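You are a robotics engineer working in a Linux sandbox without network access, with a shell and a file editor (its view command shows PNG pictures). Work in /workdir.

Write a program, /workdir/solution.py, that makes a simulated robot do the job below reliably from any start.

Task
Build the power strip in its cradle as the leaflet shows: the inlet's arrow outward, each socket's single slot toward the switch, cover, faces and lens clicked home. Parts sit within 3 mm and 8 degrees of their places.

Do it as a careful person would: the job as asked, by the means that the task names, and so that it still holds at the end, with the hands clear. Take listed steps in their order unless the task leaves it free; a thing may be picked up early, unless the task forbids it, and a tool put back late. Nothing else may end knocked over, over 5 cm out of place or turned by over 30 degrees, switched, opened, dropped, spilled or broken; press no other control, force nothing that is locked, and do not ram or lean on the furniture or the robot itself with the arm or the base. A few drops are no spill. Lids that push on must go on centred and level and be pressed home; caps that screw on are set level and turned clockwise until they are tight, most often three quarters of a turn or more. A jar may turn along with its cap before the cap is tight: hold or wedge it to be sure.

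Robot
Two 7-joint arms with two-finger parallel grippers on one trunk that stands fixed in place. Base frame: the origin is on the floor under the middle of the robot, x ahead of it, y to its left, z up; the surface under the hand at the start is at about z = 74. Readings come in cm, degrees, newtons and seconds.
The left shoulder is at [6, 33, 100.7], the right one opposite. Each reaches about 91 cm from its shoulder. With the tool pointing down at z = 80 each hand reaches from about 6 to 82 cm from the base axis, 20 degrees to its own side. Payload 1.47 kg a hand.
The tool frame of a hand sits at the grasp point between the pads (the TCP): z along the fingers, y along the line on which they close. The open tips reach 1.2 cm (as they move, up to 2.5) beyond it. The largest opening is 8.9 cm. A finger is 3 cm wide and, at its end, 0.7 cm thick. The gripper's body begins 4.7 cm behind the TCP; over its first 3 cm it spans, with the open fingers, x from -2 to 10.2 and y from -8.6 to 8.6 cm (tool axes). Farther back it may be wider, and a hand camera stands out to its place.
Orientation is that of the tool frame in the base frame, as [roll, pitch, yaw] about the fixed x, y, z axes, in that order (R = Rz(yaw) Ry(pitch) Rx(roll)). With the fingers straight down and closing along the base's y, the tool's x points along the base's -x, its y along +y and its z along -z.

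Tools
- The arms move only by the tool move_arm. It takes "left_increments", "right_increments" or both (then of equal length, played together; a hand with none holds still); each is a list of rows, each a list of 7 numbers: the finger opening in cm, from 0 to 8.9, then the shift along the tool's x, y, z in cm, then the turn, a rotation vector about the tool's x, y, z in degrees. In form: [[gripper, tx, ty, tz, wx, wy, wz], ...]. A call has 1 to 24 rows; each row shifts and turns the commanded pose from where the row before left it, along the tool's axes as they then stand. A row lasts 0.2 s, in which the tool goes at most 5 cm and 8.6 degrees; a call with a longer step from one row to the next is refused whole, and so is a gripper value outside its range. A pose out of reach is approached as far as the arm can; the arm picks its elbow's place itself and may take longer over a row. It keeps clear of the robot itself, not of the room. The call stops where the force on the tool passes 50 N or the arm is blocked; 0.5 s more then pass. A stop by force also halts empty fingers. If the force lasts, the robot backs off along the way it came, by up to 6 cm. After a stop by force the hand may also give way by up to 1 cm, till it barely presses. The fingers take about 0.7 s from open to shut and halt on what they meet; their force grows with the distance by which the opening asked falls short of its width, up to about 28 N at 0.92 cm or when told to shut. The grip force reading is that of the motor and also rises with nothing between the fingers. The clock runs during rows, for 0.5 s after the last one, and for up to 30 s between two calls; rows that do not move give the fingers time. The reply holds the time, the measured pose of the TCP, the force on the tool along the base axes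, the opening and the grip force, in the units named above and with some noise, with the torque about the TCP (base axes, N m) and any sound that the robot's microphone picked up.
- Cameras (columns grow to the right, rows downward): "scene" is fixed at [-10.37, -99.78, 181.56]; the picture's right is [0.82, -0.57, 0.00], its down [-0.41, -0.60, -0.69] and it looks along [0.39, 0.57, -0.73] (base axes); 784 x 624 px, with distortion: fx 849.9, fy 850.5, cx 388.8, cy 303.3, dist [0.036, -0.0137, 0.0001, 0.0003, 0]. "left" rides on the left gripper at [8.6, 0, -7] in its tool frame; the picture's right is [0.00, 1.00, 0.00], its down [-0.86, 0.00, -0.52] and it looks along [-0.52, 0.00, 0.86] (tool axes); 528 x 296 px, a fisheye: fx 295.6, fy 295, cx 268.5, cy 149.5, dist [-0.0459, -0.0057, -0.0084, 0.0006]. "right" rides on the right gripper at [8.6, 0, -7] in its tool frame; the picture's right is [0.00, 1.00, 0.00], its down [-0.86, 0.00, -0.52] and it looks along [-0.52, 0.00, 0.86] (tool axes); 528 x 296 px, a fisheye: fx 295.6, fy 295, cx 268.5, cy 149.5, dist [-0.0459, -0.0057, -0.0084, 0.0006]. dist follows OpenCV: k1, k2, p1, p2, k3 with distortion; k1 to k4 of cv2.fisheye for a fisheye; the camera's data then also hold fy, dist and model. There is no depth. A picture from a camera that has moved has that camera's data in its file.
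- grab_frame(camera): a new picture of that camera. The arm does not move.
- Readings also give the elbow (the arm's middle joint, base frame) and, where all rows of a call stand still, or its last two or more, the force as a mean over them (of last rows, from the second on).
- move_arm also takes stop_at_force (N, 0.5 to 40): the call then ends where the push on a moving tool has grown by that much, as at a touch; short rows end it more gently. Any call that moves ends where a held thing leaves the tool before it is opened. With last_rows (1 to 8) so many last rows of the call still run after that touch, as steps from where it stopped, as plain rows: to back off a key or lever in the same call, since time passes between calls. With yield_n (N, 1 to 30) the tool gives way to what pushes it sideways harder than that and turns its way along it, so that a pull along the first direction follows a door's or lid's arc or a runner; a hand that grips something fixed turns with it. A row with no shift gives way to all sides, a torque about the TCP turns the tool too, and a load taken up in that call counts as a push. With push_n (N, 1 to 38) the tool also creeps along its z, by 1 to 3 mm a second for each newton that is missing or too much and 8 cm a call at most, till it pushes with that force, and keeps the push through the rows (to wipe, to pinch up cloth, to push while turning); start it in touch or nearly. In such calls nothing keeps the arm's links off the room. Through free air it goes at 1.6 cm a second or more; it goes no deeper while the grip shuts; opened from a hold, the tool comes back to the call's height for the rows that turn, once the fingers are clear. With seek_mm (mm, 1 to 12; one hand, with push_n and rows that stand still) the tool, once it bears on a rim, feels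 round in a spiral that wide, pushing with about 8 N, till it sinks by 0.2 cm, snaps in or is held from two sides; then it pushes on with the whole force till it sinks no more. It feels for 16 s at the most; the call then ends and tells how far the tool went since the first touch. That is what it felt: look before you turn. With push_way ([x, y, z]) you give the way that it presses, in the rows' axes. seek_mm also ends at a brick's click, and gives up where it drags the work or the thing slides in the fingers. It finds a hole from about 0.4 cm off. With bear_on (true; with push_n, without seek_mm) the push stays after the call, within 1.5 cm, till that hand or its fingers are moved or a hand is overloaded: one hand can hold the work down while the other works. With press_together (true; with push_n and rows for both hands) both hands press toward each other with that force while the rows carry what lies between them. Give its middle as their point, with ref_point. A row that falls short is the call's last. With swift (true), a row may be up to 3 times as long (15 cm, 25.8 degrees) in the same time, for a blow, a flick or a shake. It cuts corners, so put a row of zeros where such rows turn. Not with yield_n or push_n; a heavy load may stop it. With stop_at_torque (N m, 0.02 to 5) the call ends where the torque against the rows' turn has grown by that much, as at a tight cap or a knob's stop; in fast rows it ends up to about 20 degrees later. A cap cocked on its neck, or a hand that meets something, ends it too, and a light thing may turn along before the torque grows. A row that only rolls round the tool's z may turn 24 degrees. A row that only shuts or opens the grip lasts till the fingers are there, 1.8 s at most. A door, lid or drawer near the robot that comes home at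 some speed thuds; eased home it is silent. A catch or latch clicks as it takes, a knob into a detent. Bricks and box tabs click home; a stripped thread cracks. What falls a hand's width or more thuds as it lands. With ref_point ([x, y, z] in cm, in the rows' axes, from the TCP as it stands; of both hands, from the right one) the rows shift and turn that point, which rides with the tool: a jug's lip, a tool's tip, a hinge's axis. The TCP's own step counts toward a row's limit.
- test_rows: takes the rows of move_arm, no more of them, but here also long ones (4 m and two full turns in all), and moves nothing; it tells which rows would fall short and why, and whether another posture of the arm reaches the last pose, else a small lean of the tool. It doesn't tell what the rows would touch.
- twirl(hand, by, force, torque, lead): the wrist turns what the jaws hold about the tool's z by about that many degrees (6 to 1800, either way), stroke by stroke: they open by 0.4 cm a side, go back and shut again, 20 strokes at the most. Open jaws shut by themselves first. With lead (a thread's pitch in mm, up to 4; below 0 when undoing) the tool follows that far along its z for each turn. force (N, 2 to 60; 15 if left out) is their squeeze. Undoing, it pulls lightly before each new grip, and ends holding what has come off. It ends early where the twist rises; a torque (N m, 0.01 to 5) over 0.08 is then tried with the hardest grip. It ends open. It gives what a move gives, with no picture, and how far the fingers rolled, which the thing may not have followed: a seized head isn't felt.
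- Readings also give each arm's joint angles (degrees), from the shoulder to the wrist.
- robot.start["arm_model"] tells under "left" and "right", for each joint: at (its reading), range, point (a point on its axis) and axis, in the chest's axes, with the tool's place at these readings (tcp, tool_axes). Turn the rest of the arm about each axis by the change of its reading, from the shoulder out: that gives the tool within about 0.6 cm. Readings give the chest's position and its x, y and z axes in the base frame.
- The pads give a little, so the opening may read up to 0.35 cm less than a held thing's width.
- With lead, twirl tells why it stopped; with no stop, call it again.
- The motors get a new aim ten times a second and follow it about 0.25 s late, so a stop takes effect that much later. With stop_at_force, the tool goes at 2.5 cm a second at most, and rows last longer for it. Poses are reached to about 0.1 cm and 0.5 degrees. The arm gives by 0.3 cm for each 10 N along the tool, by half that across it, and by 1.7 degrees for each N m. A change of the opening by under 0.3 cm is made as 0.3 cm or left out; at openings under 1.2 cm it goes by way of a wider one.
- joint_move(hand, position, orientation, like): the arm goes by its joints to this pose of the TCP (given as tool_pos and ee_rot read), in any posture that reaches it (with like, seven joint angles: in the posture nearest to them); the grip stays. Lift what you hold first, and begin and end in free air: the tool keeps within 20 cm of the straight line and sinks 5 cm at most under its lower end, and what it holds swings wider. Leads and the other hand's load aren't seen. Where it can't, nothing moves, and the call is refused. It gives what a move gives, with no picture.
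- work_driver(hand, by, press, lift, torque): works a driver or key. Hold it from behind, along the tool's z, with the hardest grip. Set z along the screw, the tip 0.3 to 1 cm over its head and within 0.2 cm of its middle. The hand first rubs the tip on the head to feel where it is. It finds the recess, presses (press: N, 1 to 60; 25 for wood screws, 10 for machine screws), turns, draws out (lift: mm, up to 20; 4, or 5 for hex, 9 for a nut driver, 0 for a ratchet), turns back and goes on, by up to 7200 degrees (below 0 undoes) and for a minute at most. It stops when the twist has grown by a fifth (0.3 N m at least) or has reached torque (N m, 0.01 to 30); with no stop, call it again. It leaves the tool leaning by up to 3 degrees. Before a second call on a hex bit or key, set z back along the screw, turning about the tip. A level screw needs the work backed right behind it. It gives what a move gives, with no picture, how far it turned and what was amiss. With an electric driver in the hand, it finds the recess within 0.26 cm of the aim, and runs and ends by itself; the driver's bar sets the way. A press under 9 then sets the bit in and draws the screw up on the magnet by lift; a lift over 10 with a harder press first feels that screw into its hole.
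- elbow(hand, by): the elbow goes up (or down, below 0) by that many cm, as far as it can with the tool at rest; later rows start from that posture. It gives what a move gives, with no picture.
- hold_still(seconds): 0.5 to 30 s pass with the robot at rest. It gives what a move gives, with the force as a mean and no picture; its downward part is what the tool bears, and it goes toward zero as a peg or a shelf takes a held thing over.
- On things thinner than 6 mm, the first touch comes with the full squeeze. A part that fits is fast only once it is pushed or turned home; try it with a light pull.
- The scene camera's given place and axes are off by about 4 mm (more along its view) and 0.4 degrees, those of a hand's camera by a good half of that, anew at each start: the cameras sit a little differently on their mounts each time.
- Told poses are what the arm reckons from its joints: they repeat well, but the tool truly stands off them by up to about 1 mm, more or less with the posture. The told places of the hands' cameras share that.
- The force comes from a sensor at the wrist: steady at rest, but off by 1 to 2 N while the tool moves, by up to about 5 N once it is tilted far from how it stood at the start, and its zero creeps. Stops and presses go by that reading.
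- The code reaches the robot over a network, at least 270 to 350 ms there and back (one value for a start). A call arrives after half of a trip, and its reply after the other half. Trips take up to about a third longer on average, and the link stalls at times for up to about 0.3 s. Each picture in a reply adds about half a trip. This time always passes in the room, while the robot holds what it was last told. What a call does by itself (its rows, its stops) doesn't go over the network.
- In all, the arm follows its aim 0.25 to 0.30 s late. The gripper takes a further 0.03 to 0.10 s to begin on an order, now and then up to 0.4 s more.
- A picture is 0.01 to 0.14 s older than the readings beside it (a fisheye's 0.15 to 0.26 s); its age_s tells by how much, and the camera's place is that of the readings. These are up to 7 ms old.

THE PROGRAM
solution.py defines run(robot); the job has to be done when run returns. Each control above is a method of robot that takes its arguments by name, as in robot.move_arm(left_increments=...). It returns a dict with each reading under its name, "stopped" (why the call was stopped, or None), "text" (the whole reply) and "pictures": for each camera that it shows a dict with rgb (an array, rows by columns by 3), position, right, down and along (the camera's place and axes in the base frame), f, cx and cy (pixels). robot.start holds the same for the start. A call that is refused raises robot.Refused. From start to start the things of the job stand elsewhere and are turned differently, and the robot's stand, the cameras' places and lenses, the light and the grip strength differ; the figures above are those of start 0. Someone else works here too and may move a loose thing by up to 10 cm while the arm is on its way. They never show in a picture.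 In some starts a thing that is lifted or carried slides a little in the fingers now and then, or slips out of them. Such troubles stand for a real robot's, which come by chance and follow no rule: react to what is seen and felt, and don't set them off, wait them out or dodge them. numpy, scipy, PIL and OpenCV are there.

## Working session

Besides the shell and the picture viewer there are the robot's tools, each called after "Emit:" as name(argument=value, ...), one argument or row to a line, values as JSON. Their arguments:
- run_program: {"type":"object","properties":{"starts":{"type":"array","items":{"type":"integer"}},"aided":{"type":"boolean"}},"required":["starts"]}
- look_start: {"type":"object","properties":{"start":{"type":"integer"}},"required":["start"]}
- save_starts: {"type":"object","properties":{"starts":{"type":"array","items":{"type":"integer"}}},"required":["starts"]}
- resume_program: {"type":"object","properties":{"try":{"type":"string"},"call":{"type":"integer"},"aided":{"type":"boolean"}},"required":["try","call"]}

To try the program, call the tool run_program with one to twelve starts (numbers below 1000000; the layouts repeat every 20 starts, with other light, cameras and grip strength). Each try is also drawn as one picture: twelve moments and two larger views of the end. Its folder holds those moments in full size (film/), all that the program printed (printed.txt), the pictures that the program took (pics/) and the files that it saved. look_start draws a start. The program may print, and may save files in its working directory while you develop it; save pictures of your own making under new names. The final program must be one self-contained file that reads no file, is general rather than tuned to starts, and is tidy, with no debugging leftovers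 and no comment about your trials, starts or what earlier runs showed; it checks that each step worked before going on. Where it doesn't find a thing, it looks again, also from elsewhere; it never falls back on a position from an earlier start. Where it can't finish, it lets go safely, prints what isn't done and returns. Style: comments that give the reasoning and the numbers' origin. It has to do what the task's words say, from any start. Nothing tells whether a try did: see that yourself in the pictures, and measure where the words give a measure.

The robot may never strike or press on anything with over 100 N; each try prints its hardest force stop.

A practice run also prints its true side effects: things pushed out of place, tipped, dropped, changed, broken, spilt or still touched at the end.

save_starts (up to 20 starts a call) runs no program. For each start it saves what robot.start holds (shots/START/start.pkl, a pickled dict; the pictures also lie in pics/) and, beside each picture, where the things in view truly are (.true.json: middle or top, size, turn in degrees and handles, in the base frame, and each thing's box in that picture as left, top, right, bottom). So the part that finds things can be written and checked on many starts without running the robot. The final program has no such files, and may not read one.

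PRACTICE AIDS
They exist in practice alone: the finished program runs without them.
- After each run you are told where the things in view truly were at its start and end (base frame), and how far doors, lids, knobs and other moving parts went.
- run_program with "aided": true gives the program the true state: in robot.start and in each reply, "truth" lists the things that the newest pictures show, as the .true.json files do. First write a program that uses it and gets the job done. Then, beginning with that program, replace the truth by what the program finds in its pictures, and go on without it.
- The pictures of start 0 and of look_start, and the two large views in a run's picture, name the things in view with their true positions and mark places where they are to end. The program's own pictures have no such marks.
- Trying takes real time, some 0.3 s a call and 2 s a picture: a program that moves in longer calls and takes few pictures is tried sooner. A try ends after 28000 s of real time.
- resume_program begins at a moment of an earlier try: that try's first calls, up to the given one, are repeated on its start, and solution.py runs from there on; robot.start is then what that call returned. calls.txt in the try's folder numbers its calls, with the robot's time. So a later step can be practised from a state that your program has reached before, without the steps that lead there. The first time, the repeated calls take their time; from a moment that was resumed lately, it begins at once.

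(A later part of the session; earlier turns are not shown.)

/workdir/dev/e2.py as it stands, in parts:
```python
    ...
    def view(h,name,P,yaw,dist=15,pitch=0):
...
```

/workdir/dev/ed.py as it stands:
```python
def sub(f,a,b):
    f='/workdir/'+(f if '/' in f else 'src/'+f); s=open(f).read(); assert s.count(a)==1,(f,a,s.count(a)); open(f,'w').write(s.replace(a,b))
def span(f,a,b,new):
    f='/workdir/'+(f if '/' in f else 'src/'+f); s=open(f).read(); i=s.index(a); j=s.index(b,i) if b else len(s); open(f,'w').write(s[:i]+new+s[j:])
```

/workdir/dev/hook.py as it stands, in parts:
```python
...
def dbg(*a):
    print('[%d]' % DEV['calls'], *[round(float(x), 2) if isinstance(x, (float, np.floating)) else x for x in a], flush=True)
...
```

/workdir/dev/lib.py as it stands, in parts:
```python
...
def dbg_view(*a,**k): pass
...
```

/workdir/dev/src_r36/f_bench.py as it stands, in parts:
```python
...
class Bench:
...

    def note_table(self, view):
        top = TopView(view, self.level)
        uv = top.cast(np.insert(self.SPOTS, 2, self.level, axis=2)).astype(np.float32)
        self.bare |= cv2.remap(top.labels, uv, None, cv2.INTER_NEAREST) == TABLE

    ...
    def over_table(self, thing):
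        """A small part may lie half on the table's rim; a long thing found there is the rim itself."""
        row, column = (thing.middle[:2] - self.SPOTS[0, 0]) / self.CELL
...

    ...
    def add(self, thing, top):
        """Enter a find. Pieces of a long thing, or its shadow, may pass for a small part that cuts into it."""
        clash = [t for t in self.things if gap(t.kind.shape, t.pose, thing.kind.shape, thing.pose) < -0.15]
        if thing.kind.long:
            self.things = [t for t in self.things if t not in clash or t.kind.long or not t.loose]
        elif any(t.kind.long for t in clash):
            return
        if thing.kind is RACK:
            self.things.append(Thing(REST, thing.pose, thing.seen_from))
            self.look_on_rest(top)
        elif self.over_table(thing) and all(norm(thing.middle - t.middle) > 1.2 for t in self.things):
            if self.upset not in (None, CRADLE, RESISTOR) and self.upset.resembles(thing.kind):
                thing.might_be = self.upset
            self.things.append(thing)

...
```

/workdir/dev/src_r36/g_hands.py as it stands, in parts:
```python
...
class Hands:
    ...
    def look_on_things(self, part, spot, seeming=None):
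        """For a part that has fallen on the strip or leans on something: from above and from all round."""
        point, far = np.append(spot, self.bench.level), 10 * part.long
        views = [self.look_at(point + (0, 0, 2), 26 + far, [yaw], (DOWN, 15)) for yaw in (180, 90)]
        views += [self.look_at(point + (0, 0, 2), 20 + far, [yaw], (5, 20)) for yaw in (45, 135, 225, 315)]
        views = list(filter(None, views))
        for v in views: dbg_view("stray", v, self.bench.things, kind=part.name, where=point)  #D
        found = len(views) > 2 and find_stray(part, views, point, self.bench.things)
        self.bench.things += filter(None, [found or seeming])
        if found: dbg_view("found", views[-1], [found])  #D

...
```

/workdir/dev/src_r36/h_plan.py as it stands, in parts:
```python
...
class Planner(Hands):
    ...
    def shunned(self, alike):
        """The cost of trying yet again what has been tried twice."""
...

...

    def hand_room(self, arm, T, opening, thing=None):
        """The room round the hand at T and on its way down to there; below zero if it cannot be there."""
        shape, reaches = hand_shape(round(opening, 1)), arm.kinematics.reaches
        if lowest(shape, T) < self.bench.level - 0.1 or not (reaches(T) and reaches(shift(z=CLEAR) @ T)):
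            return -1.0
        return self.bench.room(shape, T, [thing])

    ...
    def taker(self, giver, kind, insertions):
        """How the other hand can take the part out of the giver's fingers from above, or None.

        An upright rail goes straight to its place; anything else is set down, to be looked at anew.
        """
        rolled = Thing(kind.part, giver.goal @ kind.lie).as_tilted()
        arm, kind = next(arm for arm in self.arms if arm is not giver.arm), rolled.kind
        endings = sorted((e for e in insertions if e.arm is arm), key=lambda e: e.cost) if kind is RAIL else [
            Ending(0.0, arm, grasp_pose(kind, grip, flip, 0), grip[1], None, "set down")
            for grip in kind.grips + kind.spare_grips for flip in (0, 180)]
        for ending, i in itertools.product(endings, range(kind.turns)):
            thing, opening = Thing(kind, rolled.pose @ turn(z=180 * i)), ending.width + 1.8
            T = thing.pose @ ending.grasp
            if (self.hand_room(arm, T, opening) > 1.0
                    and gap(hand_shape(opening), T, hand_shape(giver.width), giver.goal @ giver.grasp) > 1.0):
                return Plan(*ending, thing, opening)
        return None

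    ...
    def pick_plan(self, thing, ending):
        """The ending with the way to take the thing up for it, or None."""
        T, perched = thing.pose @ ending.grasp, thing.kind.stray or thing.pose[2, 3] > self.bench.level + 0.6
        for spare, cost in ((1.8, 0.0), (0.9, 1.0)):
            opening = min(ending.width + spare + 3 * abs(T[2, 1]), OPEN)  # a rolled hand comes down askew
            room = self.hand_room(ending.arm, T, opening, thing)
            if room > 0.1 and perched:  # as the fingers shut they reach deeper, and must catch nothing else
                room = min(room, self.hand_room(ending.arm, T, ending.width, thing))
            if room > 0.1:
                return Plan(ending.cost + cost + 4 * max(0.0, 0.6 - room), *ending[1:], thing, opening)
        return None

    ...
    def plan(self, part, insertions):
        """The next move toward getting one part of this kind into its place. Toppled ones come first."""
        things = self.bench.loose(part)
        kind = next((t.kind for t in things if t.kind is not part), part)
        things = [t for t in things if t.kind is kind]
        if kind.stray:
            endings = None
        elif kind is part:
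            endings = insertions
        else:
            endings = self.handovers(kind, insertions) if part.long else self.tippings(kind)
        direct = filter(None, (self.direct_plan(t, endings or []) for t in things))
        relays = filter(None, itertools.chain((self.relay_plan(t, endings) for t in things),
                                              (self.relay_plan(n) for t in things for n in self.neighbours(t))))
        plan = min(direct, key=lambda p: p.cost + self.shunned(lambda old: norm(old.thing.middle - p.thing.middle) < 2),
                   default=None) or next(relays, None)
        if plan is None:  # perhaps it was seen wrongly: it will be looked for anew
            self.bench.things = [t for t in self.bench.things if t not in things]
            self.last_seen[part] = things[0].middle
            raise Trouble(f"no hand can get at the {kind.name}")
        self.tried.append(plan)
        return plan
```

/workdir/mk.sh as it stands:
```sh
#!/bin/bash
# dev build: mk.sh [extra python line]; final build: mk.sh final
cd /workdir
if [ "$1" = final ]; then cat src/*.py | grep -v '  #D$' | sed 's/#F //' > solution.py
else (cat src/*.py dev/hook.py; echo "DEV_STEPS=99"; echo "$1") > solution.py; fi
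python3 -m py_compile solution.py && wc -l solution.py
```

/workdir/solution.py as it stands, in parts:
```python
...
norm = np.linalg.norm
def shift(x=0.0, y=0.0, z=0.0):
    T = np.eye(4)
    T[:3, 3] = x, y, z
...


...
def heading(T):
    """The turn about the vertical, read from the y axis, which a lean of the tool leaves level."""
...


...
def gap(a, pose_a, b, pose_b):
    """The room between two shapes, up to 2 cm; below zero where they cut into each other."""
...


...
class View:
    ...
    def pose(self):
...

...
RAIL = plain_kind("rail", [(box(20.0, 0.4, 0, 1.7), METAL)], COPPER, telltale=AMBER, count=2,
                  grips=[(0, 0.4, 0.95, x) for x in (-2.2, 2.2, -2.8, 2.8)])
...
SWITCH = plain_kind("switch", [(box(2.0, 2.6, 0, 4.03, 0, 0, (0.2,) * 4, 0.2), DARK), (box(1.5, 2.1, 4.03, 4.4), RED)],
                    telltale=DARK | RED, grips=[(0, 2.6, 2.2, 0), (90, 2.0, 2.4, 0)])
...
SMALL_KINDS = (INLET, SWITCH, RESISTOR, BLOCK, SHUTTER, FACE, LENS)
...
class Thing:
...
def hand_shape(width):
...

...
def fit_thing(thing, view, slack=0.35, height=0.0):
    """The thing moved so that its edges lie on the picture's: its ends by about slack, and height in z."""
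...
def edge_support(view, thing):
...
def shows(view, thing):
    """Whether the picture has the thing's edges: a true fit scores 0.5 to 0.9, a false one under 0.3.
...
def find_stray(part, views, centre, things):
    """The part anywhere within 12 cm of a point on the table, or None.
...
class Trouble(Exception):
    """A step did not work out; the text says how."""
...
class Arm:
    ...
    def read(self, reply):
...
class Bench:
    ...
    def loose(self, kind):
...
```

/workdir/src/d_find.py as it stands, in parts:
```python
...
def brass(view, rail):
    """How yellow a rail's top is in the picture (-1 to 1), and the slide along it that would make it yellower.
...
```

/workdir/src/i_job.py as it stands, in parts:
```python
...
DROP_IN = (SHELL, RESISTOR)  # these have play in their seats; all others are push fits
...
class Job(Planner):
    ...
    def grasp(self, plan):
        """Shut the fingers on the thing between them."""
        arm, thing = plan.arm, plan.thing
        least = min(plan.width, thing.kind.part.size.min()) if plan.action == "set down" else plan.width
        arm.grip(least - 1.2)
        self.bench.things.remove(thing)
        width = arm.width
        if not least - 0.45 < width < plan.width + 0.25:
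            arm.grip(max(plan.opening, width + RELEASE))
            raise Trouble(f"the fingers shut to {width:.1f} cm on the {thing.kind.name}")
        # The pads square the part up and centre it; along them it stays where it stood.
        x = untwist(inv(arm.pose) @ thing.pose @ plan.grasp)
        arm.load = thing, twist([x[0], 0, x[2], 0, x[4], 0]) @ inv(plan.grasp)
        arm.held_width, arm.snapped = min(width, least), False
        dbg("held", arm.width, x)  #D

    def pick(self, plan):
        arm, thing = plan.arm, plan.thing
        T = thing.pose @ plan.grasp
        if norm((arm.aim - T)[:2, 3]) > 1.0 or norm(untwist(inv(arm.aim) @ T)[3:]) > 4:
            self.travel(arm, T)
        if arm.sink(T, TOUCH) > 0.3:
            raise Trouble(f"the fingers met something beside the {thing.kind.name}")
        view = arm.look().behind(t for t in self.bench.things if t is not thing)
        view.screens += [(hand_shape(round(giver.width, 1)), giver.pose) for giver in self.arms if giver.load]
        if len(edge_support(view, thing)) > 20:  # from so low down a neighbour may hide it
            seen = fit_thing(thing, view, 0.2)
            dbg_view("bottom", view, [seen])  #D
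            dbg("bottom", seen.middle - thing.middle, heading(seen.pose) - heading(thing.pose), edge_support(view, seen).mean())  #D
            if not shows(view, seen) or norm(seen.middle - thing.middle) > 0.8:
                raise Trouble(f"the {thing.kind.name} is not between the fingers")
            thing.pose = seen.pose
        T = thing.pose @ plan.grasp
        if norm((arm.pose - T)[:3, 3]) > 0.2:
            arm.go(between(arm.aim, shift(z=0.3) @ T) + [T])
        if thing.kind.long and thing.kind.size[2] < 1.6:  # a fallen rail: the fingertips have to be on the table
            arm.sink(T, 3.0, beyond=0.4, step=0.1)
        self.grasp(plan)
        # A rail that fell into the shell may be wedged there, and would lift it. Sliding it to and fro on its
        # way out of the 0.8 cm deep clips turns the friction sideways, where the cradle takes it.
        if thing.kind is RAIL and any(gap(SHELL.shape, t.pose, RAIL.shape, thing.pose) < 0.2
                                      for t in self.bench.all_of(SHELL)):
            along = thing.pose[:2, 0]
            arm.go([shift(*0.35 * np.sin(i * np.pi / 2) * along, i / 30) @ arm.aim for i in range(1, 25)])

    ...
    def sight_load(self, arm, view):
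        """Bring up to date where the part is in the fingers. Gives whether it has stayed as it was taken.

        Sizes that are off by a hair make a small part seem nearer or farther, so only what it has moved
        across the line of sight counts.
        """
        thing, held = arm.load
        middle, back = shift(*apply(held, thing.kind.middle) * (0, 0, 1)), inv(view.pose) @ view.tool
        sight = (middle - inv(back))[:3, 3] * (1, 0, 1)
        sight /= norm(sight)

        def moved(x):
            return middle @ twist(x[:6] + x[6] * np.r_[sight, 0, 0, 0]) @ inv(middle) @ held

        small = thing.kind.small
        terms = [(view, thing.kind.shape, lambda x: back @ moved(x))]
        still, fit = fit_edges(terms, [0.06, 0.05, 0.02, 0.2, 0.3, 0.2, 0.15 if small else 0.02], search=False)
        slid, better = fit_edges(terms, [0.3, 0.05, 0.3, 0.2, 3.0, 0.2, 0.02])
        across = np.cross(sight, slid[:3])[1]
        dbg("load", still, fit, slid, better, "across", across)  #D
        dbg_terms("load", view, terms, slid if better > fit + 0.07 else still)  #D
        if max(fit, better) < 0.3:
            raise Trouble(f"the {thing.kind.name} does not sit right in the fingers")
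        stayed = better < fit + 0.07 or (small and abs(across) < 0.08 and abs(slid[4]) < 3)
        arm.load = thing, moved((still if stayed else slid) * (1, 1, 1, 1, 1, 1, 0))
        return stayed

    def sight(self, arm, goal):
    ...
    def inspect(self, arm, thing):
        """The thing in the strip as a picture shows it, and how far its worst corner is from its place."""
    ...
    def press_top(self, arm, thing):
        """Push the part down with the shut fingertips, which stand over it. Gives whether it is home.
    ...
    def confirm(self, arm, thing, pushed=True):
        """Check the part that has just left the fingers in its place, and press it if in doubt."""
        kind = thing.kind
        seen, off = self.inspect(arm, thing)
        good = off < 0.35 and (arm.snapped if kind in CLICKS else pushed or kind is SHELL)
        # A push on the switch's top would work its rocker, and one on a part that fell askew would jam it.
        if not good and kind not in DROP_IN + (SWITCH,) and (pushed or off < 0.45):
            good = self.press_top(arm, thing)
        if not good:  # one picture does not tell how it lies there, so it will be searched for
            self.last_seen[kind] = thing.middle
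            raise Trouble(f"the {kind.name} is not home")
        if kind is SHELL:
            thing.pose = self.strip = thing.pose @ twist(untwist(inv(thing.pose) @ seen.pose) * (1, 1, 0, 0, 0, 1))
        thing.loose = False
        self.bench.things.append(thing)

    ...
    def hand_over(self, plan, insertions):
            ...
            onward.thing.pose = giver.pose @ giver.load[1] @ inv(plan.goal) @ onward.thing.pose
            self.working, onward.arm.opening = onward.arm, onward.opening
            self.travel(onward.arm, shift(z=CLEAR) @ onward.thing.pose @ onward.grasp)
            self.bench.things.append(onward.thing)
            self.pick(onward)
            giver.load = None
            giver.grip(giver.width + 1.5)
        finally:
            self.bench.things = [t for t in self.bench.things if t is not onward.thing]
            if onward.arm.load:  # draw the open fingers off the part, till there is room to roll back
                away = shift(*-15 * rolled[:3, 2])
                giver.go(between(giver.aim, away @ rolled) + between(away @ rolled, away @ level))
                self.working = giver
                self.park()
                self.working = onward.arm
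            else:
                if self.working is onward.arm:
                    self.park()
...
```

```bash
cd /workdir && python3 - <<'E'
exec(open('/workdir/dev/ed.py').read())
span('g_hands.py','''        found = len(views) > 2 and find_stray''','''        if found: dbg_view("found"''','''        # Pieces of a long part may have passed for small ones of its colour.
        unsure = [t for t in self.bench.things if t.loose and t.kind.small and t.kind.telltale & part.telltale] * part.long
        found = len(views) > 2 and find_stray(part, views, point, [t for t in self.bench.things if t not in unsure])
        if found and self.bench.over_table(found):
            self.bench.forget(t for t in unsure if gap(t.kind.shape, t.pose, found.kind.shape, found.pose) < 0.5)
            self.bench.things.append(found)
        elif seeming:
            self.bench.things.append(seeming)
''')
sub('f_bench.py','''    def note_table(self, view):''','''    def forget(self, things):
        things = list(things)
        self.things = [t for t in self.things if t not in things]

    def note_table(self, view):''')
sub('f_bench.py','''            self.things = [t for t in self.things if t not in clash or t.kind.long or not t.loose]
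''','''            self.forget(t for t in clash if t.kind.small and t.loose)
''')
sub('h_plan.py','''            self.bench.things = [t for t in self.bench.things if t not in things]
''','''            self.bench.forget(things)
''')
sub('i_job.py','''            self.bench.things = [t for t in self.bench.things if t is not onward.thing]
''','''            self.bench.forget([onward.thing])
''')
sub('h_plan.py','''        if kind.stray:
            endings = None
        elif kind is part:
            endings = insertions
''','''        if kind is part:
            endings = insertions
        elif kind.stray or self.shunned_place(things[0]) and things[0].pose[2, 3] > self.bench.level + 0.6:
            endings = None  # first onto the bare table, in any way
''')
sub('h_plan.py','''        plan = min(direct, key=lambda p: p.cost + self.shunned(lambda old: norm(old.thing.middle - p.thing.middle) < 2),
                   default=None) or next(relays, None)
''','''        plan = min(direct, key=lambda p: p.cost + self.shunned_place(p.thing), default=None) or next(relays, None)
''')
sub('h_plan.py','''    def hand_room(self''','''    def shunned_place(self, thing):
        return self.shunned(lambda old: norm(old.thing.middle - thing.middle) < 2)

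    def perched(self, thing):
        """Whether it lies or leans on another thing; the lowest of those is the cradle's plate."""
        return thing.kind.stray or thing.pose[2, 3] > self.bench.level + 0.6

    def hand_room(self''')
sub('h_plan.py','''        T, perched = thing.pose @ ending.grasp, thing.kind.stray or thing.pose[2, 3] > self.bench.level + 0.6
''','''        T = thing.pose @ ending.grasp
''')
sub('h_plan.py','room > 0.1 and perched:','room > 0.1 and self.perched(thing):')
sub('h_plan.py','self.shunned_place(things[0]) and things[0].pose[2, 3] > self.bench.level + 0.6:','self.perched(things[0]) and self.shunned_place(things[0]):')
sub('i_job.py','''        if not least - 0.45 < width < plan.width + 0.25:
''','''        # The opening reads true to 0.05 cm; any more, and a wall of the shell may be pinched as well.
        if not max(least - 0.45, 0.15) < width < plan.width + (0.25 if thing.kind.stray else 0.12):
''')
span('i_job.py','''        view.screens += [(hand_shape''','''        T = thing.pose @ plan.grasp
        if norm((arm.pose''','''        givers = [(hand_shape(round(giver.width, 1)), giver.pose) for giver in self.arms if giver.load]
        view.screens += givers
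        if len(edge_support(view, thing)) > 20:  # from so low down a neighbour may hide it
            seen = fit_thing(thing, view, 0.5 if givers else 0.2)
            dbg_view("bottom", view, [seen])  #D
            dbg("bottom", seen.middle - thing.middle, heading(seen.pose) - heading(thing.pose), edge_support(view, seen).mean())  #D
            if shows(view, seen) and norm(seen.middle - thing.middle) < 0.8:
                thing.pose = seen.pose
            elif not thing.kind.stray:  # whose tilt is only roughly known, so that the fingers have to tell
                raise Trouble(f"the {thing.kind.name} is not between the fingers")
''')
sub('i_job.py','''in the fingers. Gives whether it has stayed as it was taken.
''','''in the fingers.
''')
sub('i_job.py','''        thing, held = arm.load
        middle, back =''','''        thing, held = arm.load
        if thing.kind is RAIL:
            held = held @ shift(brass(view, Thing(RAIL, view.tool @ held)).slide)
        middle, back =''')
sub('i_job.py','''        return stayed
''','')
sub('i_job.py','''        if not good and kind not in DROP_IN + (SWITCH,) and (pushed or off < 0.45):
            good = self.press_top(arm, thing)
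''','''        if not good and kind not in DROP_IN + (SWITCH,) and (off < 0.45 or pushed and (kind is not RAIL or off < 1)):
            # A rail may be down under the fingers and still ride on a stop with its end.
            good = self.press_top(arm, thing) and (kind is not RAIL or self.inspect(arm, thing)[1] < 0.35)
''')
E
grep -B6 -A8 "held 1.73" runs/0[23]*/log.txt | grep -v "    \.[0-9]" | grep -B3 -A4 "held 1.73" | grep -i -A6 "lens" | cut -c1-170 | head -24; ./mk.sh final; awk 'length>120' solution.py
```

```text
runs/025_start12/log.txt-[753] close lens [46.36  1.95 74.76] 140.01 0.54
runs/025_start12/log.txt:[756] held 1.73 [ 0.01  0.01 -0.02 -0.2  -0.1  -0.11]
runs/025_start12/log.txt-[760] load [ 0.02 -0.01  0.   -0.   -0.   -0.    0.01] 0.19 [ 0.34 -0.    0.25 -0.    1.27  0.   -0.  ] 0.46 across 0.42
runs/025_start12/log.txt-[760] strip [ 0.09 -0.15 -0.14] 0.63
runs/025_start12/log.txt-[761] touch lens [ 0.02 -0.04  0.48] [-0.   -0.47  0.14] [ 0.2 -0.1  0.2]
--
runs/025_start12/log.txt-[794] close lens [52.04  4.1  79.03] -120.76 0.38
runs/025_start12/log.txt-[796] bottom [-0.23 -0.   -0.  ] 0.19 0.4
runs/025_start12/log.txt:[798] held 1.73 [ 0.02  0.08  0.03  0.22 -0.3   0.05]
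runs/025_start12/log.txt-[802] load [ 0.02 -0.    0.   -0.    0.    0.   -0.  ] 0.3 [-0.08 -0.02 -0.07 -0.   -0.22  0.    0.  ] 0.42 across -0.11
runs/025_start12/log.txt-[802] strip [ 0.09 -0.12  0.14] 0.65
runs/025_start12/log.txt-[803] touch lens [ 0.05  0.04 -0.01] [ 0.19 -0.23  0.24] [-0.3 -0.6  0.7]
--
runs/033_start5/log.txt-[174] close toppled rail [ 40.14 -20.72  75.89] 81.28 0.84
runs/033_start5/log.txt-[177] bottom [ 0.03  0.02 -0.  ] -0.12 0.73
runs/033_start5/log.txt:[179] held 1.73 [-0.04 -0.02 -0.07 -0.01 -0.19  0.18]
runs/033_start5/log.txt-[185] elbow [ 29.3 -12.6  16.7 124.8   4.7  67.1  43.7] [0.09 0.04 0.03] None
runs/033_start5/log.txt-[187] bottom [ 0.07 -0.1   0.  ] 359.63 0.82
2232 solution.py
        unsure = [t for t in self.bench.things if t.loose and t.kind.small and t.kind.telltale & part.telltale] * part.long
```

```bash
cd /workdir && python3 - <<'E'
exec(open('/workdir/dev/ed.py').read())
sub('g_hands.py','''        unsure = [t for t in self.bench.things if t.loose and t.kind.small and t.kind.telltale & part.telltale] * part.long
''','''        unsure = [t for k in SMALL_KINDS if part.long and k.telltale & part.telltale for t in self.bench.loose(k)]
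''')
E
./mk.sh final; awk 'length>120' solution.py; python3 -m pyflakes solution.py 2>&1 | head; ./mk.sh 'DEV_STEPS=15; DEV_DROP=lambda rng,step,seed: int(rng.integers(0,5)) if step in (0,1,2,14) else None'
```

```text
2232 solution.py
python3.13: No module named pyflakes
2474 solution.py
```

Emit:
run_program(
  starts=[0,1,2,3,4,5,6,7,10,13,16,19],
  aided=true,
)

```text
start 0: the program ran to its end; ended at 908 s after 353 calls; force stops 0; side effects: none; picture: runs/037_start0/film.png
truly, at the start (base frame, cm): lower shell middle [40.3, -25.5, 74.9], turned -87.0 degrees; contact rail middle [58.4, -50.0, 75.2], turned -7.0 degrees; contact rail middle [57.9, -53.8, 75.2], turned -7.0 degrees; mains inlet middle [61.4, 33.9, 75.5], turned 78.0 degrees; rocker switch middle [52.7, 10.0, 76.2], turned -101.0 degrees; sleeved resistor middle [67.9, 30.0, 74.5], turned 147.0 degrees; contact block middle [42.5, 17.1, 75.0], turned 23.0 degrees; safety shutter middle [48.5, 39.6, 74.6], turned -105.0 degrees; contact block middle [45.3, -4.8, 75.0], turned 168.0 degrees; safety shutter middle [67.7, 25.3, 74.6], turned 52.0 degrees; contact block middle [75.3, -11.7, 75.0], turned 23.0 degrees; safety shutter middle [43.1, 24.2, 74.6], turned 93.0 degrees; contact block middle [41.3, 8.3, 75.0], turned -60.0 degrees; safety shutter middle [66.9, 20.4, 74.6], turned -70.0 degrees; strip cover middle [67.7, -8.0, 75.5], turned -91.0 degrees; socket face middle [74.0, -33.1, 74.7], turned -24.0 degrees
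truly, at the end (base frame, cm): lower shell middle [56.8, -13.4, 75.7], turned -90.0 degrees; contact rail middle [55.0, -18.4, 75.9], turned 90.0 degrees; contact rail middle [51.3, -23.6, 74.2], turned 90.0 degrees; mains inlet middle [61.4, 33.9, 75.5], turned 78.0 degrees; rocker switch middle [52.7, 10.0, 76.2], turned -101.0 degrees; sleeved resistor middle [67.9, 30.0, 74.5], turned 147.0 degrees; contact block middle [42.5, 17.1, 75.0], turned 23.0 degrees; safety shutter middle [48.5, 39.6, 74.6], turned -105.0 degrees; contact block middle [45.3, -4.8, 75.0], turned 168.0 degrees; safety shutter middle [67.7, 25.3, 74.6], turned 52.0 degrees; contact block middle [75.3, -11.7, 75.0], turned 23.0 degrees; safety shutter middle [43.1, 24.2, 74.6], turned 93.0 degrees; contact block middle [41.3, 8.3, 75.0], turned -60.0 degrees; safety shutter middle [66.9, 20.4, 74.6], turned -70.0 degrees; strip cover middle [67.7, -8.0, 75.5], turned -91.0 degrees; socket face middle [74.0, -33.1, 74.7], turned -24.0 degrees
real 1460 cpu 273 steps 2 []

start 1: the program ran to its end; ended at 1393 s after 559 calls; force stops 0; side effects: none; picture: runs/037_start1/film.png
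truly, at the start (base frame, cm): lower shell middle [36.4, -7.9, 74.9], turned -85.0 degrees; contact rail middle [44.1, -31.0, 75.2], turned 2.0 degrees; contact rail middle [44.3, -34.8, 75.2], turned 2.0 degrees; mains inlet middle [28.9, 1.9, 75.5], turned 2.0 degrees; rocker switch middle [58.2, 24.8, 76.2], turned -121.0 degrees; sleeved resistor middle [29.4, 40.7, 74.5], turned 41.0 degrees; contact block middle [34.1, 22.4, 75.0], turned 169.0 degrees; safety shutter middle [29.2, 20.1, 74.6], turned -179.0 degrees; contact block middle [60.6, 36.6, 75.0], turned 26.0 degrees; safety shutter middle [37.6, 32.3, 74.6], turned -66.0 degrees; contact block middle [64.1, 29.8, 75.0], turned -28.0 degrees; safety shutter middle [38.9, 42.3, 74.6], turned 113.0 degrees; contact block middle [40.5, 20.6, 75.0], turned -63.0 degrees; safety shutter middle [46.8, 20.3, 74.6], turned -148.0 degrees; strip cover middle [57.1, -1.5, 75.5], turned 92.0 degrees; socket face middle [52.0, -40.3, 74.7], turned -113.0 degrees
truly, at the end (base frame, cm): lower shell middle [46.8, -3.4, 75.7], turned -90.0 degrees; contact rail middle [48.8, -8.4, 75.9], turned -90.0 degrees; contact rail middle [44.9, -8.5, 75.9], turned -90.0 degrees; rocker switch middle [46.8, 6.7, 77.3], turned -90.0 degrees; sleeved resistor middle [46.8, 3.3, 76.4], turned 90.0 degrees; contact block middle [46.8, -11.3, 76.1], turned -90.0 degrees; safety shutter middle [46.9, -0.8, 77.5], turned -91.0 degrees; contact block middle [46.9, -0.8, 76.1], turned 90.0 degrees; safety shutter middle [46.8, -11.3, 77.5], turned -90.0 degrees; contact block middle [46.8, -6.1, 76.1], turned -90.0 degrees; safety shutter middle [46.8, -16.4, 77.5], turned 90.0 degrees; contact block middle [46.8, -16.4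, 76.1], turned -90.0 degrees; safety shutter middle [46.8, -6.0, 77.5], turned -90.0 degrees; strip cover middle [46.8, -3.4, 77.5], turned -90.0 degrees; socket face middle [52.0, -40.3, 74.7], turned -113.0 degrees; socket face middle [61.9, -32.4, 74.7], turned -31.0 degrees
real 1859 cpu 283 steps 15 []

start 2: the program ran to its end; ended at 1669 s after 660 calls; force stops 0; side effects: none; picture: runs/037_start2/film.png
truly, at the start (base frame, cm): lower shell middle [39.1, -7.8, 74.9], turned -98.0 degrees; contact rail middle [58.1, -39.6, 75.2], turned 0.0 degrees; contact rail middle [58.1, -43.4, 75.2], turned 0.0 degrees; mains inlet middle [55.2, 16.8, 75.5], turned 118.0 degrees; rocker switch middle [31.2, -9.0, 76.2], turned 176.0 degrees; sleeved resistor middle [60.3, 26.5, 74.5], turned -128.0 degrees; contact block middle [44.7, 28.0, 75.0], turned 40.0 degrees; safety shutter middle [31.4, 5.0, 74.6], turned 110.0 degrees; contact block middle [65.9, 13.9, 75.0], turned 44.0 degrees; safety shutter middle [76.9, 14.9, 74.6], turned 32.0 degrees; contact block middle [40.7, 15.2, 75.0], turned 75.0 degrees; safety shutter middle [53.4, 25.0, 74.6], turned -41.0 degrees; contact block middle [46.6, 18.0, 75.0], turned 171.0 degrees; safety shutter middle [79.7, 22.9, 74.6], turned -152.0 degrees; strip cover middle [63.8, -10.9, 75.5], turned -96.0 degrees; socket face middle [33.8, -36.5, 74.7], turned 110.0 degrees
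truly, at the end (base frame, cm): lower shell middle [51.8, -13.4, 75.7], turned -90.0 degrees; contact rail middle [53.8, -18.5, 75.9], turned 90.0 degrees; mains inlet middle [51.9, 0.7, 76.6], turned -90.0 degrees; rocker switch middle [51.9, -3.3, 77.3], turned 90.0 degrees; sleeved resistor middle [51.8, -6.6, 76.4], turned -90.0 degrees; contact block middle [51.9, -16.1, 76.1], turned 90.0 degrees; safety shutter middle [51.8, -26.5, 77.5], turned 90.0 degrees; contact block middle [51.8, -10.9, 76.1], turned 90.0 degrees; safety shutter middle [51.9, -16.1, 77.5], turned -90.0 degrees; contact block middle [51.9, -26.5, 76.1], turned 90.0 degrees; safety shutter middle [51.9, -21.3, 77.5], turned -90.0 degrees; contact block middle [51.8, -21.3, 76.1], turned 90.0 degrees; safety shutter middle [51.9, -10.8, 77.5], turned 90.0 degrees; strip cover middle [51.8, -13.4, 77.5], turned -90.0 degrees; socket face middle [33.8, -36.5, 74.7], turned 110.0 degrees; socket face middle [60.5, -50.6, 74.7], turned 50.0 degrees
real 2012 cpu 319 steps 15 []

start 3: the program ran to its end; ended at 1193 s after 493 calls; force stops 0; side effects: none; picture: runs/037_start3/film.png
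truly, at the start (base frame, cm): lower shell middle [26.0, -27.6, 74.9], turned -87.0 degrees; contact rail middle [43.1, -54.0, 75.2], turned -8.0 degrees; contact rail middle [42.6, -57.8, 75.2], turned -8.0 degrees; mains inlet middle [33.8, -3.4, 75.5], turned 162.0 degrees; rocker switch middle [24.5, 29.6, 76.2], turned 13.0 degrees; sleeved resistor middle [28.5, 2.5, 74.5], turned -120.0 degrees; contact block middle [46.6, 17.9, 75.0], turned 179.0 degrees; safety shutter middle [52.5, 8.7, 74.6], turned -156.0 degrees; contact block middle [68.3, 28.6, 75.0], turned 105.0 degrees; safety shutter middle [37.5, 21.6, 74.6], turned 12.0 degrees; contact block middle [28.7, 22.1, 75.0], turned 59.0 degrees; safety shutter middle [64.8, 16.3, 74.6], turned 15.0 degrees; contact block middle [52.7, 24.6, 75.0], turned 128.0 degrees; safety shutter middle [29.3, 10.5, 74.6], turned -177.0 degrees; strip cover middle [58.2, -6.5, 75.5], turned -89.0 degrees; socket face middle [31.9, -47.9, 74.7], turned 100.0 degrees
truly, at the end (base frame, cm): lower shell middle [41.8, -13.5, 75.7], turned -90.0 degrees; contact rail middle [40.0, -18.4, 75.9], turned 90.0 degrees; contact rail middle [43.8, -18.5, 75.9], turned -90.0 degrees; rocker switch middle [41.9, -3.2, 77.3], turned -90.0 degrees; sleeved resistor middle [41.9, -6.6, 76.4], turned -90.0 degrees; contact block middle [41.8, -26.5, 76.1], turned -90.0 degrees; safety shutter middle [41.9, -10.9, 77.5], turned -90.0 degrees; contact block middle [41.8, -10.9, 76.1], turned 90.0 degrees; safety shutter middle [41.9, -21.2, 77.5], turned 90.0 degrees; contact block middle [41.8, -21.2, 76.1], turned 90.0 degrees; safety shutter middle [41.8, -26.4, 77.5], turned 90.0 degrees; contact block middle [41.9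, -16.1, 76.1], turned 90.0 degrees; safety shutter middle [41.9, -16.1, 77.5], turned -90.0 degrees; strip cover middle [41.8, -13.5, 77.5], turned -90.0 degrees; socket face middle [31.9, -47.9, 74.7], turned 100.0 degrees; socket face middle [46.2, -47.6, 74.7], turned 40.0 degrees
real 1583 cpu 221 steps 15 []

start 4: the program ran to its end; ended at 1296 s after 528 calls; force stops 0; side effects: none; picture: runs/037_start4/film.png
truly, at the start (base frame, cm): lower shell middle [33.7, -12.0, 74.9], turned -88.0 degrees; contact rail middle [44.7, -50.5, 75.2], turned -10.0 degrees; contact rail middle [44.1, -54.3, 75.2], turned -10.0 degrees; mains inlet middle [32.0, 23.1, 75.5], turned 177.0 degrees; rocker switch middle [50.9, 23.2, 76.2], turned 38.0 degrees; sleeved resistor middle [41.9, 38.3, 74.5], turned 53.0 degrees; contact block middle [63.0, 26.0, 75.0], turned 22.0 degrees; safety shutter middle [36.9, 20.2, 74.6], turned 49.0 degrees; contact block middle [55.8, 12.1, 75.0], turned 19.0 degrees; safety shutter middle [56.7, 31.5, 74.6], turned -103.0 degrees; contact block middle [31.6, 29.9, 75.0], turned -39.0 degrees; safety shutter middle [69.7, 30.5, 74.6], turned 101.0 degrees; contact block middle [34.7, 13.1, 75.0], turned 91.0 degrees; safety shutter middle [41.7, 19.6, 74.6], turned 77.0 degrees; strip cover middle [60.3, -15.2, 75.5], turned 86.0 degrees; socket face middle [57.0, -60.4, 74.7], turned 15.0 degrees
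truly, at the end (base frame, cm): lower shell middle [46.8, -13.5, 75.7], turned -90.0 degrees; contact rail middle [44.9, -18.5, 75.9], turned 90.0 degrees; contact rail middle [48.7, -18.4, 75.9], turned 90.0 degrees; mains inlet middle [46.8, 0.7, 76.6], turned -90.0 degrees; rocker switch middle [46.8, -3.3, 77.3], turned 90.0 degrees; sleeved resistor middle [46.7, -6.7, 76.4], turned 90.0 degrees; contact block middle [46.7, -10.8, 76.1], turned 90.0 degrees; safety shutter middle [46.8, -26.4, 77.5], turned 90.0 degrees; contact block middle [46.8, -21.2, 76.1], turned 90.0 degrees; safety shutter middle [46.7, -10.8, 77.5], turned -90.0 degrees; contact block middle [46.7, -16.0, 76.1], turned -90.0 degrees; safety shutter middle [46.8, -16.0, 77.5], turned 90.0 degrees; contact block middle [46.8, -26.4, 76.1], turned 90.0 degrees; safety shutter middle [46.8, -21.3, 77.5], turned 90.0 degrees; strip cover middle [46.8, -13.5, 77.5], turned -90.0 degrees; socket face middle [57.0, -60.4, 74.7], turned 15.0 degrees
real 1606 cpu 236 steps 15 []

start 5: the program ran to its end; ended at 834 s after 247 calls; force stops 0; side effects: none; picture: runs/037_start5/film.png
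truly, at the start (base frame, cm): lower shell middle [29.8, -7.1, 74.9], turned -92.0 degrees; contact rail middle [42.9, -41.6, 75.2], turned -12.0 degrees; contact rail middle [42.1, -45.3, 75.2], turned -12.0 degrees; mains inlet middle [55.7, 46.2, 75.5], turned 153.0 degrees; rocker switch middle [35.7, 43.0, 76.2], turned -104.0 degrees; sleeved resistor middle [46.9, 26.0, 74.5], turned -167.0 degrees; contact block middle [23.1, 4.5, 75.0], turned 110.0 degrees; safety shutter middle [35.4, 21.5, 74.6], turned 95.0 degrees; contact block middle [38.4, 26.4, 75.0], turned -4.0 degrees; safety shutter middle [41.4, 20.3, 74.6], turned -33.0 degrees; contact block middle [52.1, 28.6, 75.0], turned -11.0 degrees; safety shutter middle [28.3, 27.6, 74.6], turned 120.0 degrees; contact block middle [29.8, 33.9, 75.0], turned -109.0 degrees; safety shutter middle [47.9, 34.7, 74.6], turned 169.0 degrees; strip cover middle [56.1, -4.3, 75.5], turned 103.0 degrees; socket face middle [30.6, -54.2, 74.7], turned -179.0 degrees
truly, at the end (base frame, cm): lower shell middle [33.9, -5.7, 74.9], turned -91.0 degrees; contact rail middle [42.9, -41.6, 75.2], turned -12.0 degrees; contact rail middle [42.1, -45.3, 75.2], turned -12.0 degrees; mains inlet middle [55.7, 46.2, 75.5], turned 153.0 degrees; rocker switch middle [35.7, 43.0, 76.2], turned -104.0 degrees; sleeved resistor middle [46.9, 26.0, 74.5], turned -167.0 degrees; contact block middle [23.1, 4.5, 75.0], turned 110.0 degrees; safety shutter middle [35.4, 21.5, 74.6], turned 95.0 degrees; contact block middle [38.4, 26.4, 75.0], turned -4.0 degrees; safety shutter middle [41.4, 20.3, 74.6], turned -33.0 degrees; contact block middle [52.1, 28.6, 75.0], turned -11.0 degrees; safety shutter middle [28.3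, 27.6, 74.6], turned 120.0 degrees; contact block middle [29.8, 33.9, 75.0], turned -109.0 degrees; safety shutter middle [47.9, 34.7, 74.6], turned 169.0 degrees; strip cover middle [56.1, -4.3, 75.5], turned 103.0 degrees; socket face middle [30.6, -54.2, 74.7], turned -179.0 degrees
real 1466 cpu 341 steps 0 []

start 6: the program ran to its end; ended at 1879 s after 727 calls; force stops 0; side effects: none; picture: runs/037_start6/film.png
truly, at the start (base frame, cm): lower shell middle [49.8, -8.0, 74.9], turned -90.0 degrees; contact rail middle [58.8, -41.0, 75.2], turned 0.0 degrees; contact rail middle [58.8, -44.8, 75.2], turned 0.0 degrees; mains inlet middle [55.2, 20.8, 75.5], turned 43.0 degrees; rocker switch middle [59.4, 35.8, 76.2], turned 142.0 degrees; sleeved resistor middle [85.9, 44.4, 74.5], turned 166.0 degrees; contact block middle [73.6, 13.7, 75.0], turned -157.0 degrees; safety shutter middle [80.2, 34.5, 74.6], turned 78.0 degrees; contact block middle [44.3, 38.3, 75.0], turned 154.0 degrees; safety shutter middle [66.6, 22.0, 74.6], turned -75.0 degrees; contact block middle [57.5, 45.6, 75.0], turned 148.0 degrees; safety shutter middle [74.4, 24.5, 74.6], turned -11.0 degrees; contact block middle [79.0, 10.3, 75.0], turned 105.0 degrees; safety shutter middle [70.1, 30.6, 74.6], turned -158.0 degrees; strip cover middle [73.9, -9.5, 75.5], turned 88.0 degrees; socket face middle [46.8, -29.1, 74.7], turned 89.0 degrees
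truly, at the end (base frame, cm): lower shell middle [61.8, -3.4, 75.7], turned -90.0 degrees; contact rail middle [63.8, -8.4, 75.9], turned 90.0 degrees; contact rail middle [59.9, -8.4, 75.9], turned 90.0 degrees; mains inlet middle [61.9, 10.8, 76.6], turned -90.0 degrees; rocker switch middle [61.9, 6.8, 77.3], turned 90.0 degrees; sleeved resistor middle [61.9, 3.3, 76.4], turned -90.0 degrees; contact block middle [61.9, -6.0, 76.1], turned -90.0 degrees; safety shutter middle [61.9, -0.8, 77.5], turned 90.0 degrees; contact block middle [61.8, -16.4, 76.1], turned 90.0 degrees; safety shutter middle [61.9, -6.0, 77.5], turned -90.0 degrees; contact block middle [61.9, -11.2, 76.1], turned 90.0 degrees; safety shutter middle [61.8, -16.4, 77.5], turned -90.0 degrees; contact block middle [61.9, -0.8, 76.1], turned 90.0 degrees; safety shutter middle [61.9, -11.1, 77.5], turned 90.0 degrees; strip cover middle [61.8, -3.4, 77.5], turned -90.0 degrees; socket face middle [46.8, -29.1, 74.7], turned 89.0 degrees
real 2133 cpu 337 steps 15 []

start 7: the program ran to its end; ended at 1075 s after 379 calls; force stops 0; side effects: none; picture: runs/037_start7/film.png
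truly, at the start (base frame, cm): lower shell middle [30.6, -9.9, 74.9], turned -89.0 degrees; contact rail middle [44.2, -43.2, 75.2], turned 1.0 degrees; contact rail middle [44.3, -47.0, 75.2], turned 1.0 degrees; mains inlet middle [28.9, 9.8, 75.5], turned 64.0 degrees; rocker switch middle [26.4, 39.5, 76.2], turned -175.0 degrees; sleeved resistor middle [55.9, 25.4, 74.5], turned 159.0 degrees; contact block middle [40.3, 43.0, 75.0], turned 160.0 degrees; safety shutter middle [38.7, 35.9, 74.6], turned -118.0 degrees; contact block middle [56.1, 38.7, 75.0], turned -140.0 degrees; safety shutter middle [69.9, 24.2, 74.6], turned -28.0 degrees; contact block middle [50.1, 22.5, 75.0], turned -78.0 degrees; safety shutter middle [52.9, 10.5, 74.6], turned 163.0 degrees; contact block middle [62.3, 13.5, 75.0], turned -169.0 degrees; safety shutter middle [53.3, 17.6, 74.6], turned 125.0 degrees; strip cover middle [50.8, -11.0, 75.5], turned 94.0 degrees; socket face middle [35.4, -55.2, 74.7], turned -8.0 degrees
truly, at the end (base frame, cm): lower shell middle [41.8, -3.5, 75.7], turned -90.0 degrees; contact rail middle [36.1, -8.4, 74.2], turned -90.0 degrees; contact rail middle [39.9, -8.5, 75.9], turned -90.0 degrees; mains inlet middle [28.9, 9.8, 75.5], turned 64.0 degrees; rocker switch middle [26.4, 39.5, 76.2], turned -175.0 degrees; sleeved resistor middle [55.9, 25.4, 74.5], turned 159.0 degrees; contact block middle [40.3, 43.0, 75.0], turned 160.0 degrees; safety shutter middle [38.7, 35.9, 74.6], turned -118.0 degrees; contact block middle [56.1, 38.7, 75.0], turned -140.0 degrees; safety shutter middle [69.9, 24.2, 74.6], turned -28.0 degrees; contact block middle [50.1, 22.5, 75.0], turned -78.0 degrees; safety shutter middle [52.9, 10.5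, 74.6], turned 163.0 degrees; contact block middle [62.3, 13.5, 75.0], turned -169.0 degrees; safety shutter middle [53.3, 17.6, 74.6], turned 125.0 degrees; strip cover middle [50.8, -11.0, 75.5], turned 94.0 degrees; socket face middle [35.4, -55.2, 74.7], turned -8.0 degrees
real 1518 cpu 273 steps 2 []

start 10: the program ran to its end; ended at 1433 s after 567 calls; force stops 0; side effects: none; picture: runs/037_start10/film.png
truly, at the start (base frame, cm): lower shell middle [41.6, -4.6, 74.9], turned 95.0 degrees; contact rail middle [47.9, -43.4, 75.2], turned -28.0 degrees; contact rail middle [46.1, -46.8, 75.2], turned -28.0 degrees; mains inlet middle [41.6, 18.9, 75.5], turned 32.0 degrees; rocker switch middle [74.2, 28.8, 76.2], turned -110.0 degrees; sleeved resistor middle [77.4, 19.7, 74.5], turned -66.0 degrees; contact block middle [52.9, 42.0, 75.0], turned 92.0 degrees; safety shutter middle [61.9, 29.3, 74.6], turned 20.0 degrees; contact block middle [67.3, 41.6, 75.0], turned 150.0 degrees; safety shutter middle [68.8, 20.1, 74.6], turned -79.0 degrees; contact block middle [45.5, 26.9, 75.0], turned 174.0 degrees; safety shutter middle [56.6, 27.5, 74.6], turned 148.0 degrees; contact block middle [52.3, 21.2, 75.0], turned -45.0 degrees; safety shutter middle [70.1, 6.0, 74.6], turned -166.0 degrees; strip cover middle [62.4, 2.0, 75.5], turned -93.0 degrees; socket face middle [33.0, -13.9, 74.7], turned -109.0 degrees
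truly, at the end (base frame, cm): lower shell middle [51.8, -3.4, 75.7], turned -90.0 degrees; contact rail middle [49.9, -8.4, 75.9], turned -90.0 degrees; contact rail middle [53.7, -8.5, 75.9], turned 90.0 degrees; rocker switch middle [51.9, 6.7, 77.3], turned -90.0 degrees; sleeved resistor middle [51.8, 3.3, 76.4], turned -90.0 degrees; contact block middle [51.8, -6.0, 76.1], turned 90.0 degrees; safety shutter middle [51.8, -11.3, 77.5], turned 90.0 degrees; contact block middle [51.8, -11.3, 76.1], turned 90.0 degrees; safety shutter middle [51.9, -6.0, 77.5], turned -90.0 degrees; contact block middle [51.8, -16.5, 76.1], turned -90.0 degrees; safety shutter middle [51.8, -16.5, 77.5], turned 90.0 degrees; contact block middle [51.8, -0.8, 76.1], turned -90.0 degrees; safety shutter middle [51.8, -0.8, 77.5], turned -90.0 degrees; strip cover middle [51.8, -3.4, 77.5], turned -90.0 degrees; socket face middle [33.0, -13.9, 74.7], turned -109.0 degrees; socket face middle [46.4, -30.4, 74.7], turned 26.0 degrees
real 1884 cpu 288 steps 15 []

start 13: the program ran to its end; ended at 1530 s after 612 calls; force stops 1, the hardest at 50 N; side effects: none; picture: runs/037_start13/film.png
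truly, at the start (base frame, cm): lower shell middle [31.7, -17.5, 74.9], turned -91.0 degrees; contact rail middle [49.6, -52.9, 75.2], turned -8.0 degrees; contact rail middle [49.1, -56.7, 75.2], turned -8.0 degrees; mains inlet middle [42.9, 19.3, 75.5], turned 166.0 degrees; rocker switch middle [50.3, 23.9, 76.2], turned -39.0 degrees; sleeved resistor middle [64.1, 19.6, 74.5], turned 121.0 degrees; contact block middle [32.0, 13.7, 75.0], turned 159.0 degrees; safety shutter middle [28.5, 7.5, 74.6], turned -56.0 degrees; contact block middle [39.4, 12.4, 75.0], turned -9.0 degrees; safety shutter middle [45.1, 35.2, 74.6], turned 173.0 degrees; contact block middle [30.5, 32.4, 75.0], turned 59.0 degrees; safety shutter middle [61.7, 29.6, 74.6], turned 36.0 degrees; contact block middle [34.3, 23.6, 75.0], turned -97.0 degrees; safety shutter middle [35.2, 5.3, 74.6], turned 86.0 degrees; strip cover middle [61.2, -21.0, 75.5], turned 75.0 degrees; socket face middle [34.9, -39.6, 74.7], turned -76.0 degrees
truly, at the end (base frame, cm): lower shell middle [46.8, -13.4, 75.7], turned -90.0 degrees; contact rail middle [44.9, -18.4, 75.9], turned 90.0 degrees; contact rail middle [48.7, -18.5, 75.9], turned -90.0 degrees; mains inlet middle [46.9, 0.8, 76.6], turned -90.0 degrees; rocker switch middle [46.9, -3.3, 77.3], turned -90.0 degrees; sleeved resistor middle [46.9, -6.6, 76.4], turned 90.0 degrees; contact block middle [46.8, -26.4, 76.1], turned 90.0 degrees; safety shutter middle [46.9, -26.4, 77.5], turned 90.0 degrees; contact block middle [46.8, -10.8, 76.1], turned 90.0 degrees; safety shutter middle [46.7, -15.9, 77.5], turned 90.0 degrees; contact block middle [46.9, -21.2, 76.1], turned 90.0 degrees; safety shutter middle [46.8, -10.8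, 77.5], turned 90.0 degrees; contact block middle [46.8, -16.0, 76.1], turned -90.0 degrees; safety shutter middle [46.9, -21.3, 77.5], turned -90.0 degrees; strip cover middle [46.8, -13.4, 77.5], turned -90.0 degrees; socket face middle [34.9, -39.6, 74.7], turned -76.0 degrees
real 1877 cpu 285 steps 15 []

start 16: the program ran to its end; ended at 3114 s after 1105 calls; force stops 0; side effects: none; picture: runs/037_start16/film.png
truly, at the start (base frame, cm): lower shell middle [40.7, -20.8, 74.9], turned -87.0 degrees; contact rail middle [52.9, -46.0, 75.2], turned -4.0 degrees; contact rail middle [52.6, -49.8, 75.2], turned -4.0 degrees; mains inlet middle [33.7, -26.9, 75.5], turned -147.0 degrees; rocker switch middle [60.7, 4.2, 76.2], turned -108.0 degrees; sleeved resistor middle [82.5, 12.5, 74.5], turned 65.0 degrees; contact block middle [70.4, 3.0, 75.0], turned 163.0 degrees; safety shutter middle [34.3, -3.8, 74.6], turned -98.0 degrees; contact block middle [46.8, 13.4, 75.0], turned -144.0 degrees; safety shutter middle [75.5, 13.0, 74.6], turned 160.0 degrees; contact block middle [47.1, 19.7, 75.0], turned -113.0 degrees; safety shutter middle [61.6, 19.9, 74.6], turned 33.0 degrees; contact block middle [48.9, 32.2, 75.0], turned 133.0 degrees; safety shutter middle [54.7, 25.7, 74.6], turned -86.0 degrees; strip cover middle [61.0, -19.8, 75.5], turned -93.0 degrees; socket face middle [59.9, -58.8, 74.7], turned 130.0 degrees
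truly, at the end (base frame, cm): lower shell middle [51.8, -18.5, 75.7], turned -90.0 degrees; contact rail middle [49.9, -23.5, 75.9], turned 90.0 degrees; contact rail middle [53.7, -23.5, 75.9], turned -90.0 degrees; mains inlet middle [51.8, -7.2, 77.0], turned 71.0 degrees; rocker switch middle [60.7, 4.2, 76.2], turned -108.0 degrees; sleeved resistor middle [82.5, 12.5, 74.5], turned 65.0 degrees; contact block middle [70.4, 3.0, 75.0], turned 163.0 degrees; safety shutter middle [34.3, -3.8, 74.6], turned -98.0 degrees; contact block middle [46.8, 13.4, 75.0], turned -144.0 degrees; safety shutter middle [75.5, 13.0, 74.6], turned 160.0 degrees; contact block middle [47.1, 19.7, 75.0], turned -113.0 degrees; safety shutter middle [61.6, 19.9, 74.6], turned 33.0 degrees; contact block middle [48.9, 32.2, 75.0], turned 133.0 degrees; safety shutter middle [54.7, 25.7, 74.6], turned -86.0 degrees; strip cover middle [61.0, -19.8, 75.5], turned -93.0 degrees; socket face middle [59.9, -58.8, 74.7], turned 130.0 degrees
real 3353 cpu 1000 steps 3 []

start 19: the program ran to its end; ended at 2924 s after 1179 calls; force stops 0; side effects: none; picture: runs/037_start19/film.png
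truly, at the start (base frame, cm): lower shell middle [37.2, -20.2, 74.9], turned 100.0 degrees; contact rail middle [55.7, -53.4, 75.2], turned -6.0 degrees; contact rail middle [55.3, -57.1, 75.2], turned -6.0 degrees; mains inlet middle [43.3, 9.2, 75.5], turned 154.0 degrees; rocker switch middle [42.7, 22.0, 76.2], turned 127.0 degrees; sleeved resistor middle [67.5, 6.8, 74.5], turned 148.0 degrees; contact block middle [84.0, 17.0, 75.0], turned -178.0 degrees; safety shutter middle [40.1, -0.7, 74.6], turned 135.0 degrees; contact block middle [39.9, 37.4, 75.0], turned -27.0 degrees; safety shutter middle [72.8, -5.5, 74.6], turned 3.0 degrees; contact block middle [71.5, 1.5, 75.0], turned 175.0 degrees; safety shutter middle [54.9, 27.6, 74.6], turned 129.0 degrees; contact block middle [63.2, 18.2, 75.0], turned -96.0 degrees; safety shutter middle [73.5, 15.2, 74.6], turned -140.0 degrees; strip cover middle [62.8, -12.9, 75.5], turned -91.0 degrees; socket face middle [56.5, -36.6, 74.7], turned 1.0 degrees
truly, at the end (base frame, cm): lower shell middle [51.8, -13.5, 75.7], turned -90.0 degrees; contact rail middle [49.9, -18.5, 75.9], turned -90.0 degrees; contact rail middle [53.8, -18.5, 75.9], turned 90.0 degrees; mains inlet middle [51.8, 0.8, 76.6], turned -90.0 degrees; rocker switch middle [51.9, -3.3, 77.3], turned 90.0 degrees; sleeved resistor middle [51.9, -6.7, 76.4], turned 114.0 degrees; contact block middle [51.9, -16.0, 76.1], turned -90.0 degrees; safety shutter middle [51.9, -26.5, 77.5], turned -90.0 degrees; contact block middle [51.9, -26.5, 76.1], turned -90.0 degrees; safety shutter middle [51.9, -10.9, 77.5], turned -89.0 degrees; contact block middle [51.8, -10.9, 76.1], turned -90.0 degrees; safety shutter middle [51.8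, -21.2, 77.5], turned 90.0 degrees; contact block middle [51.8, -21.2, 76.1], turned -90.0 degrees; safety shutter middle [51.9, -16.0, 77.5], turned -90.0 degrees; strip cover middle [39.9, -11.9, 75.5], turned -91.0 degrees; socket face middle [56.5, -36.6, 74.7], turned 1.0 degrees
real 3355 cpu 473 steps 14 []
```

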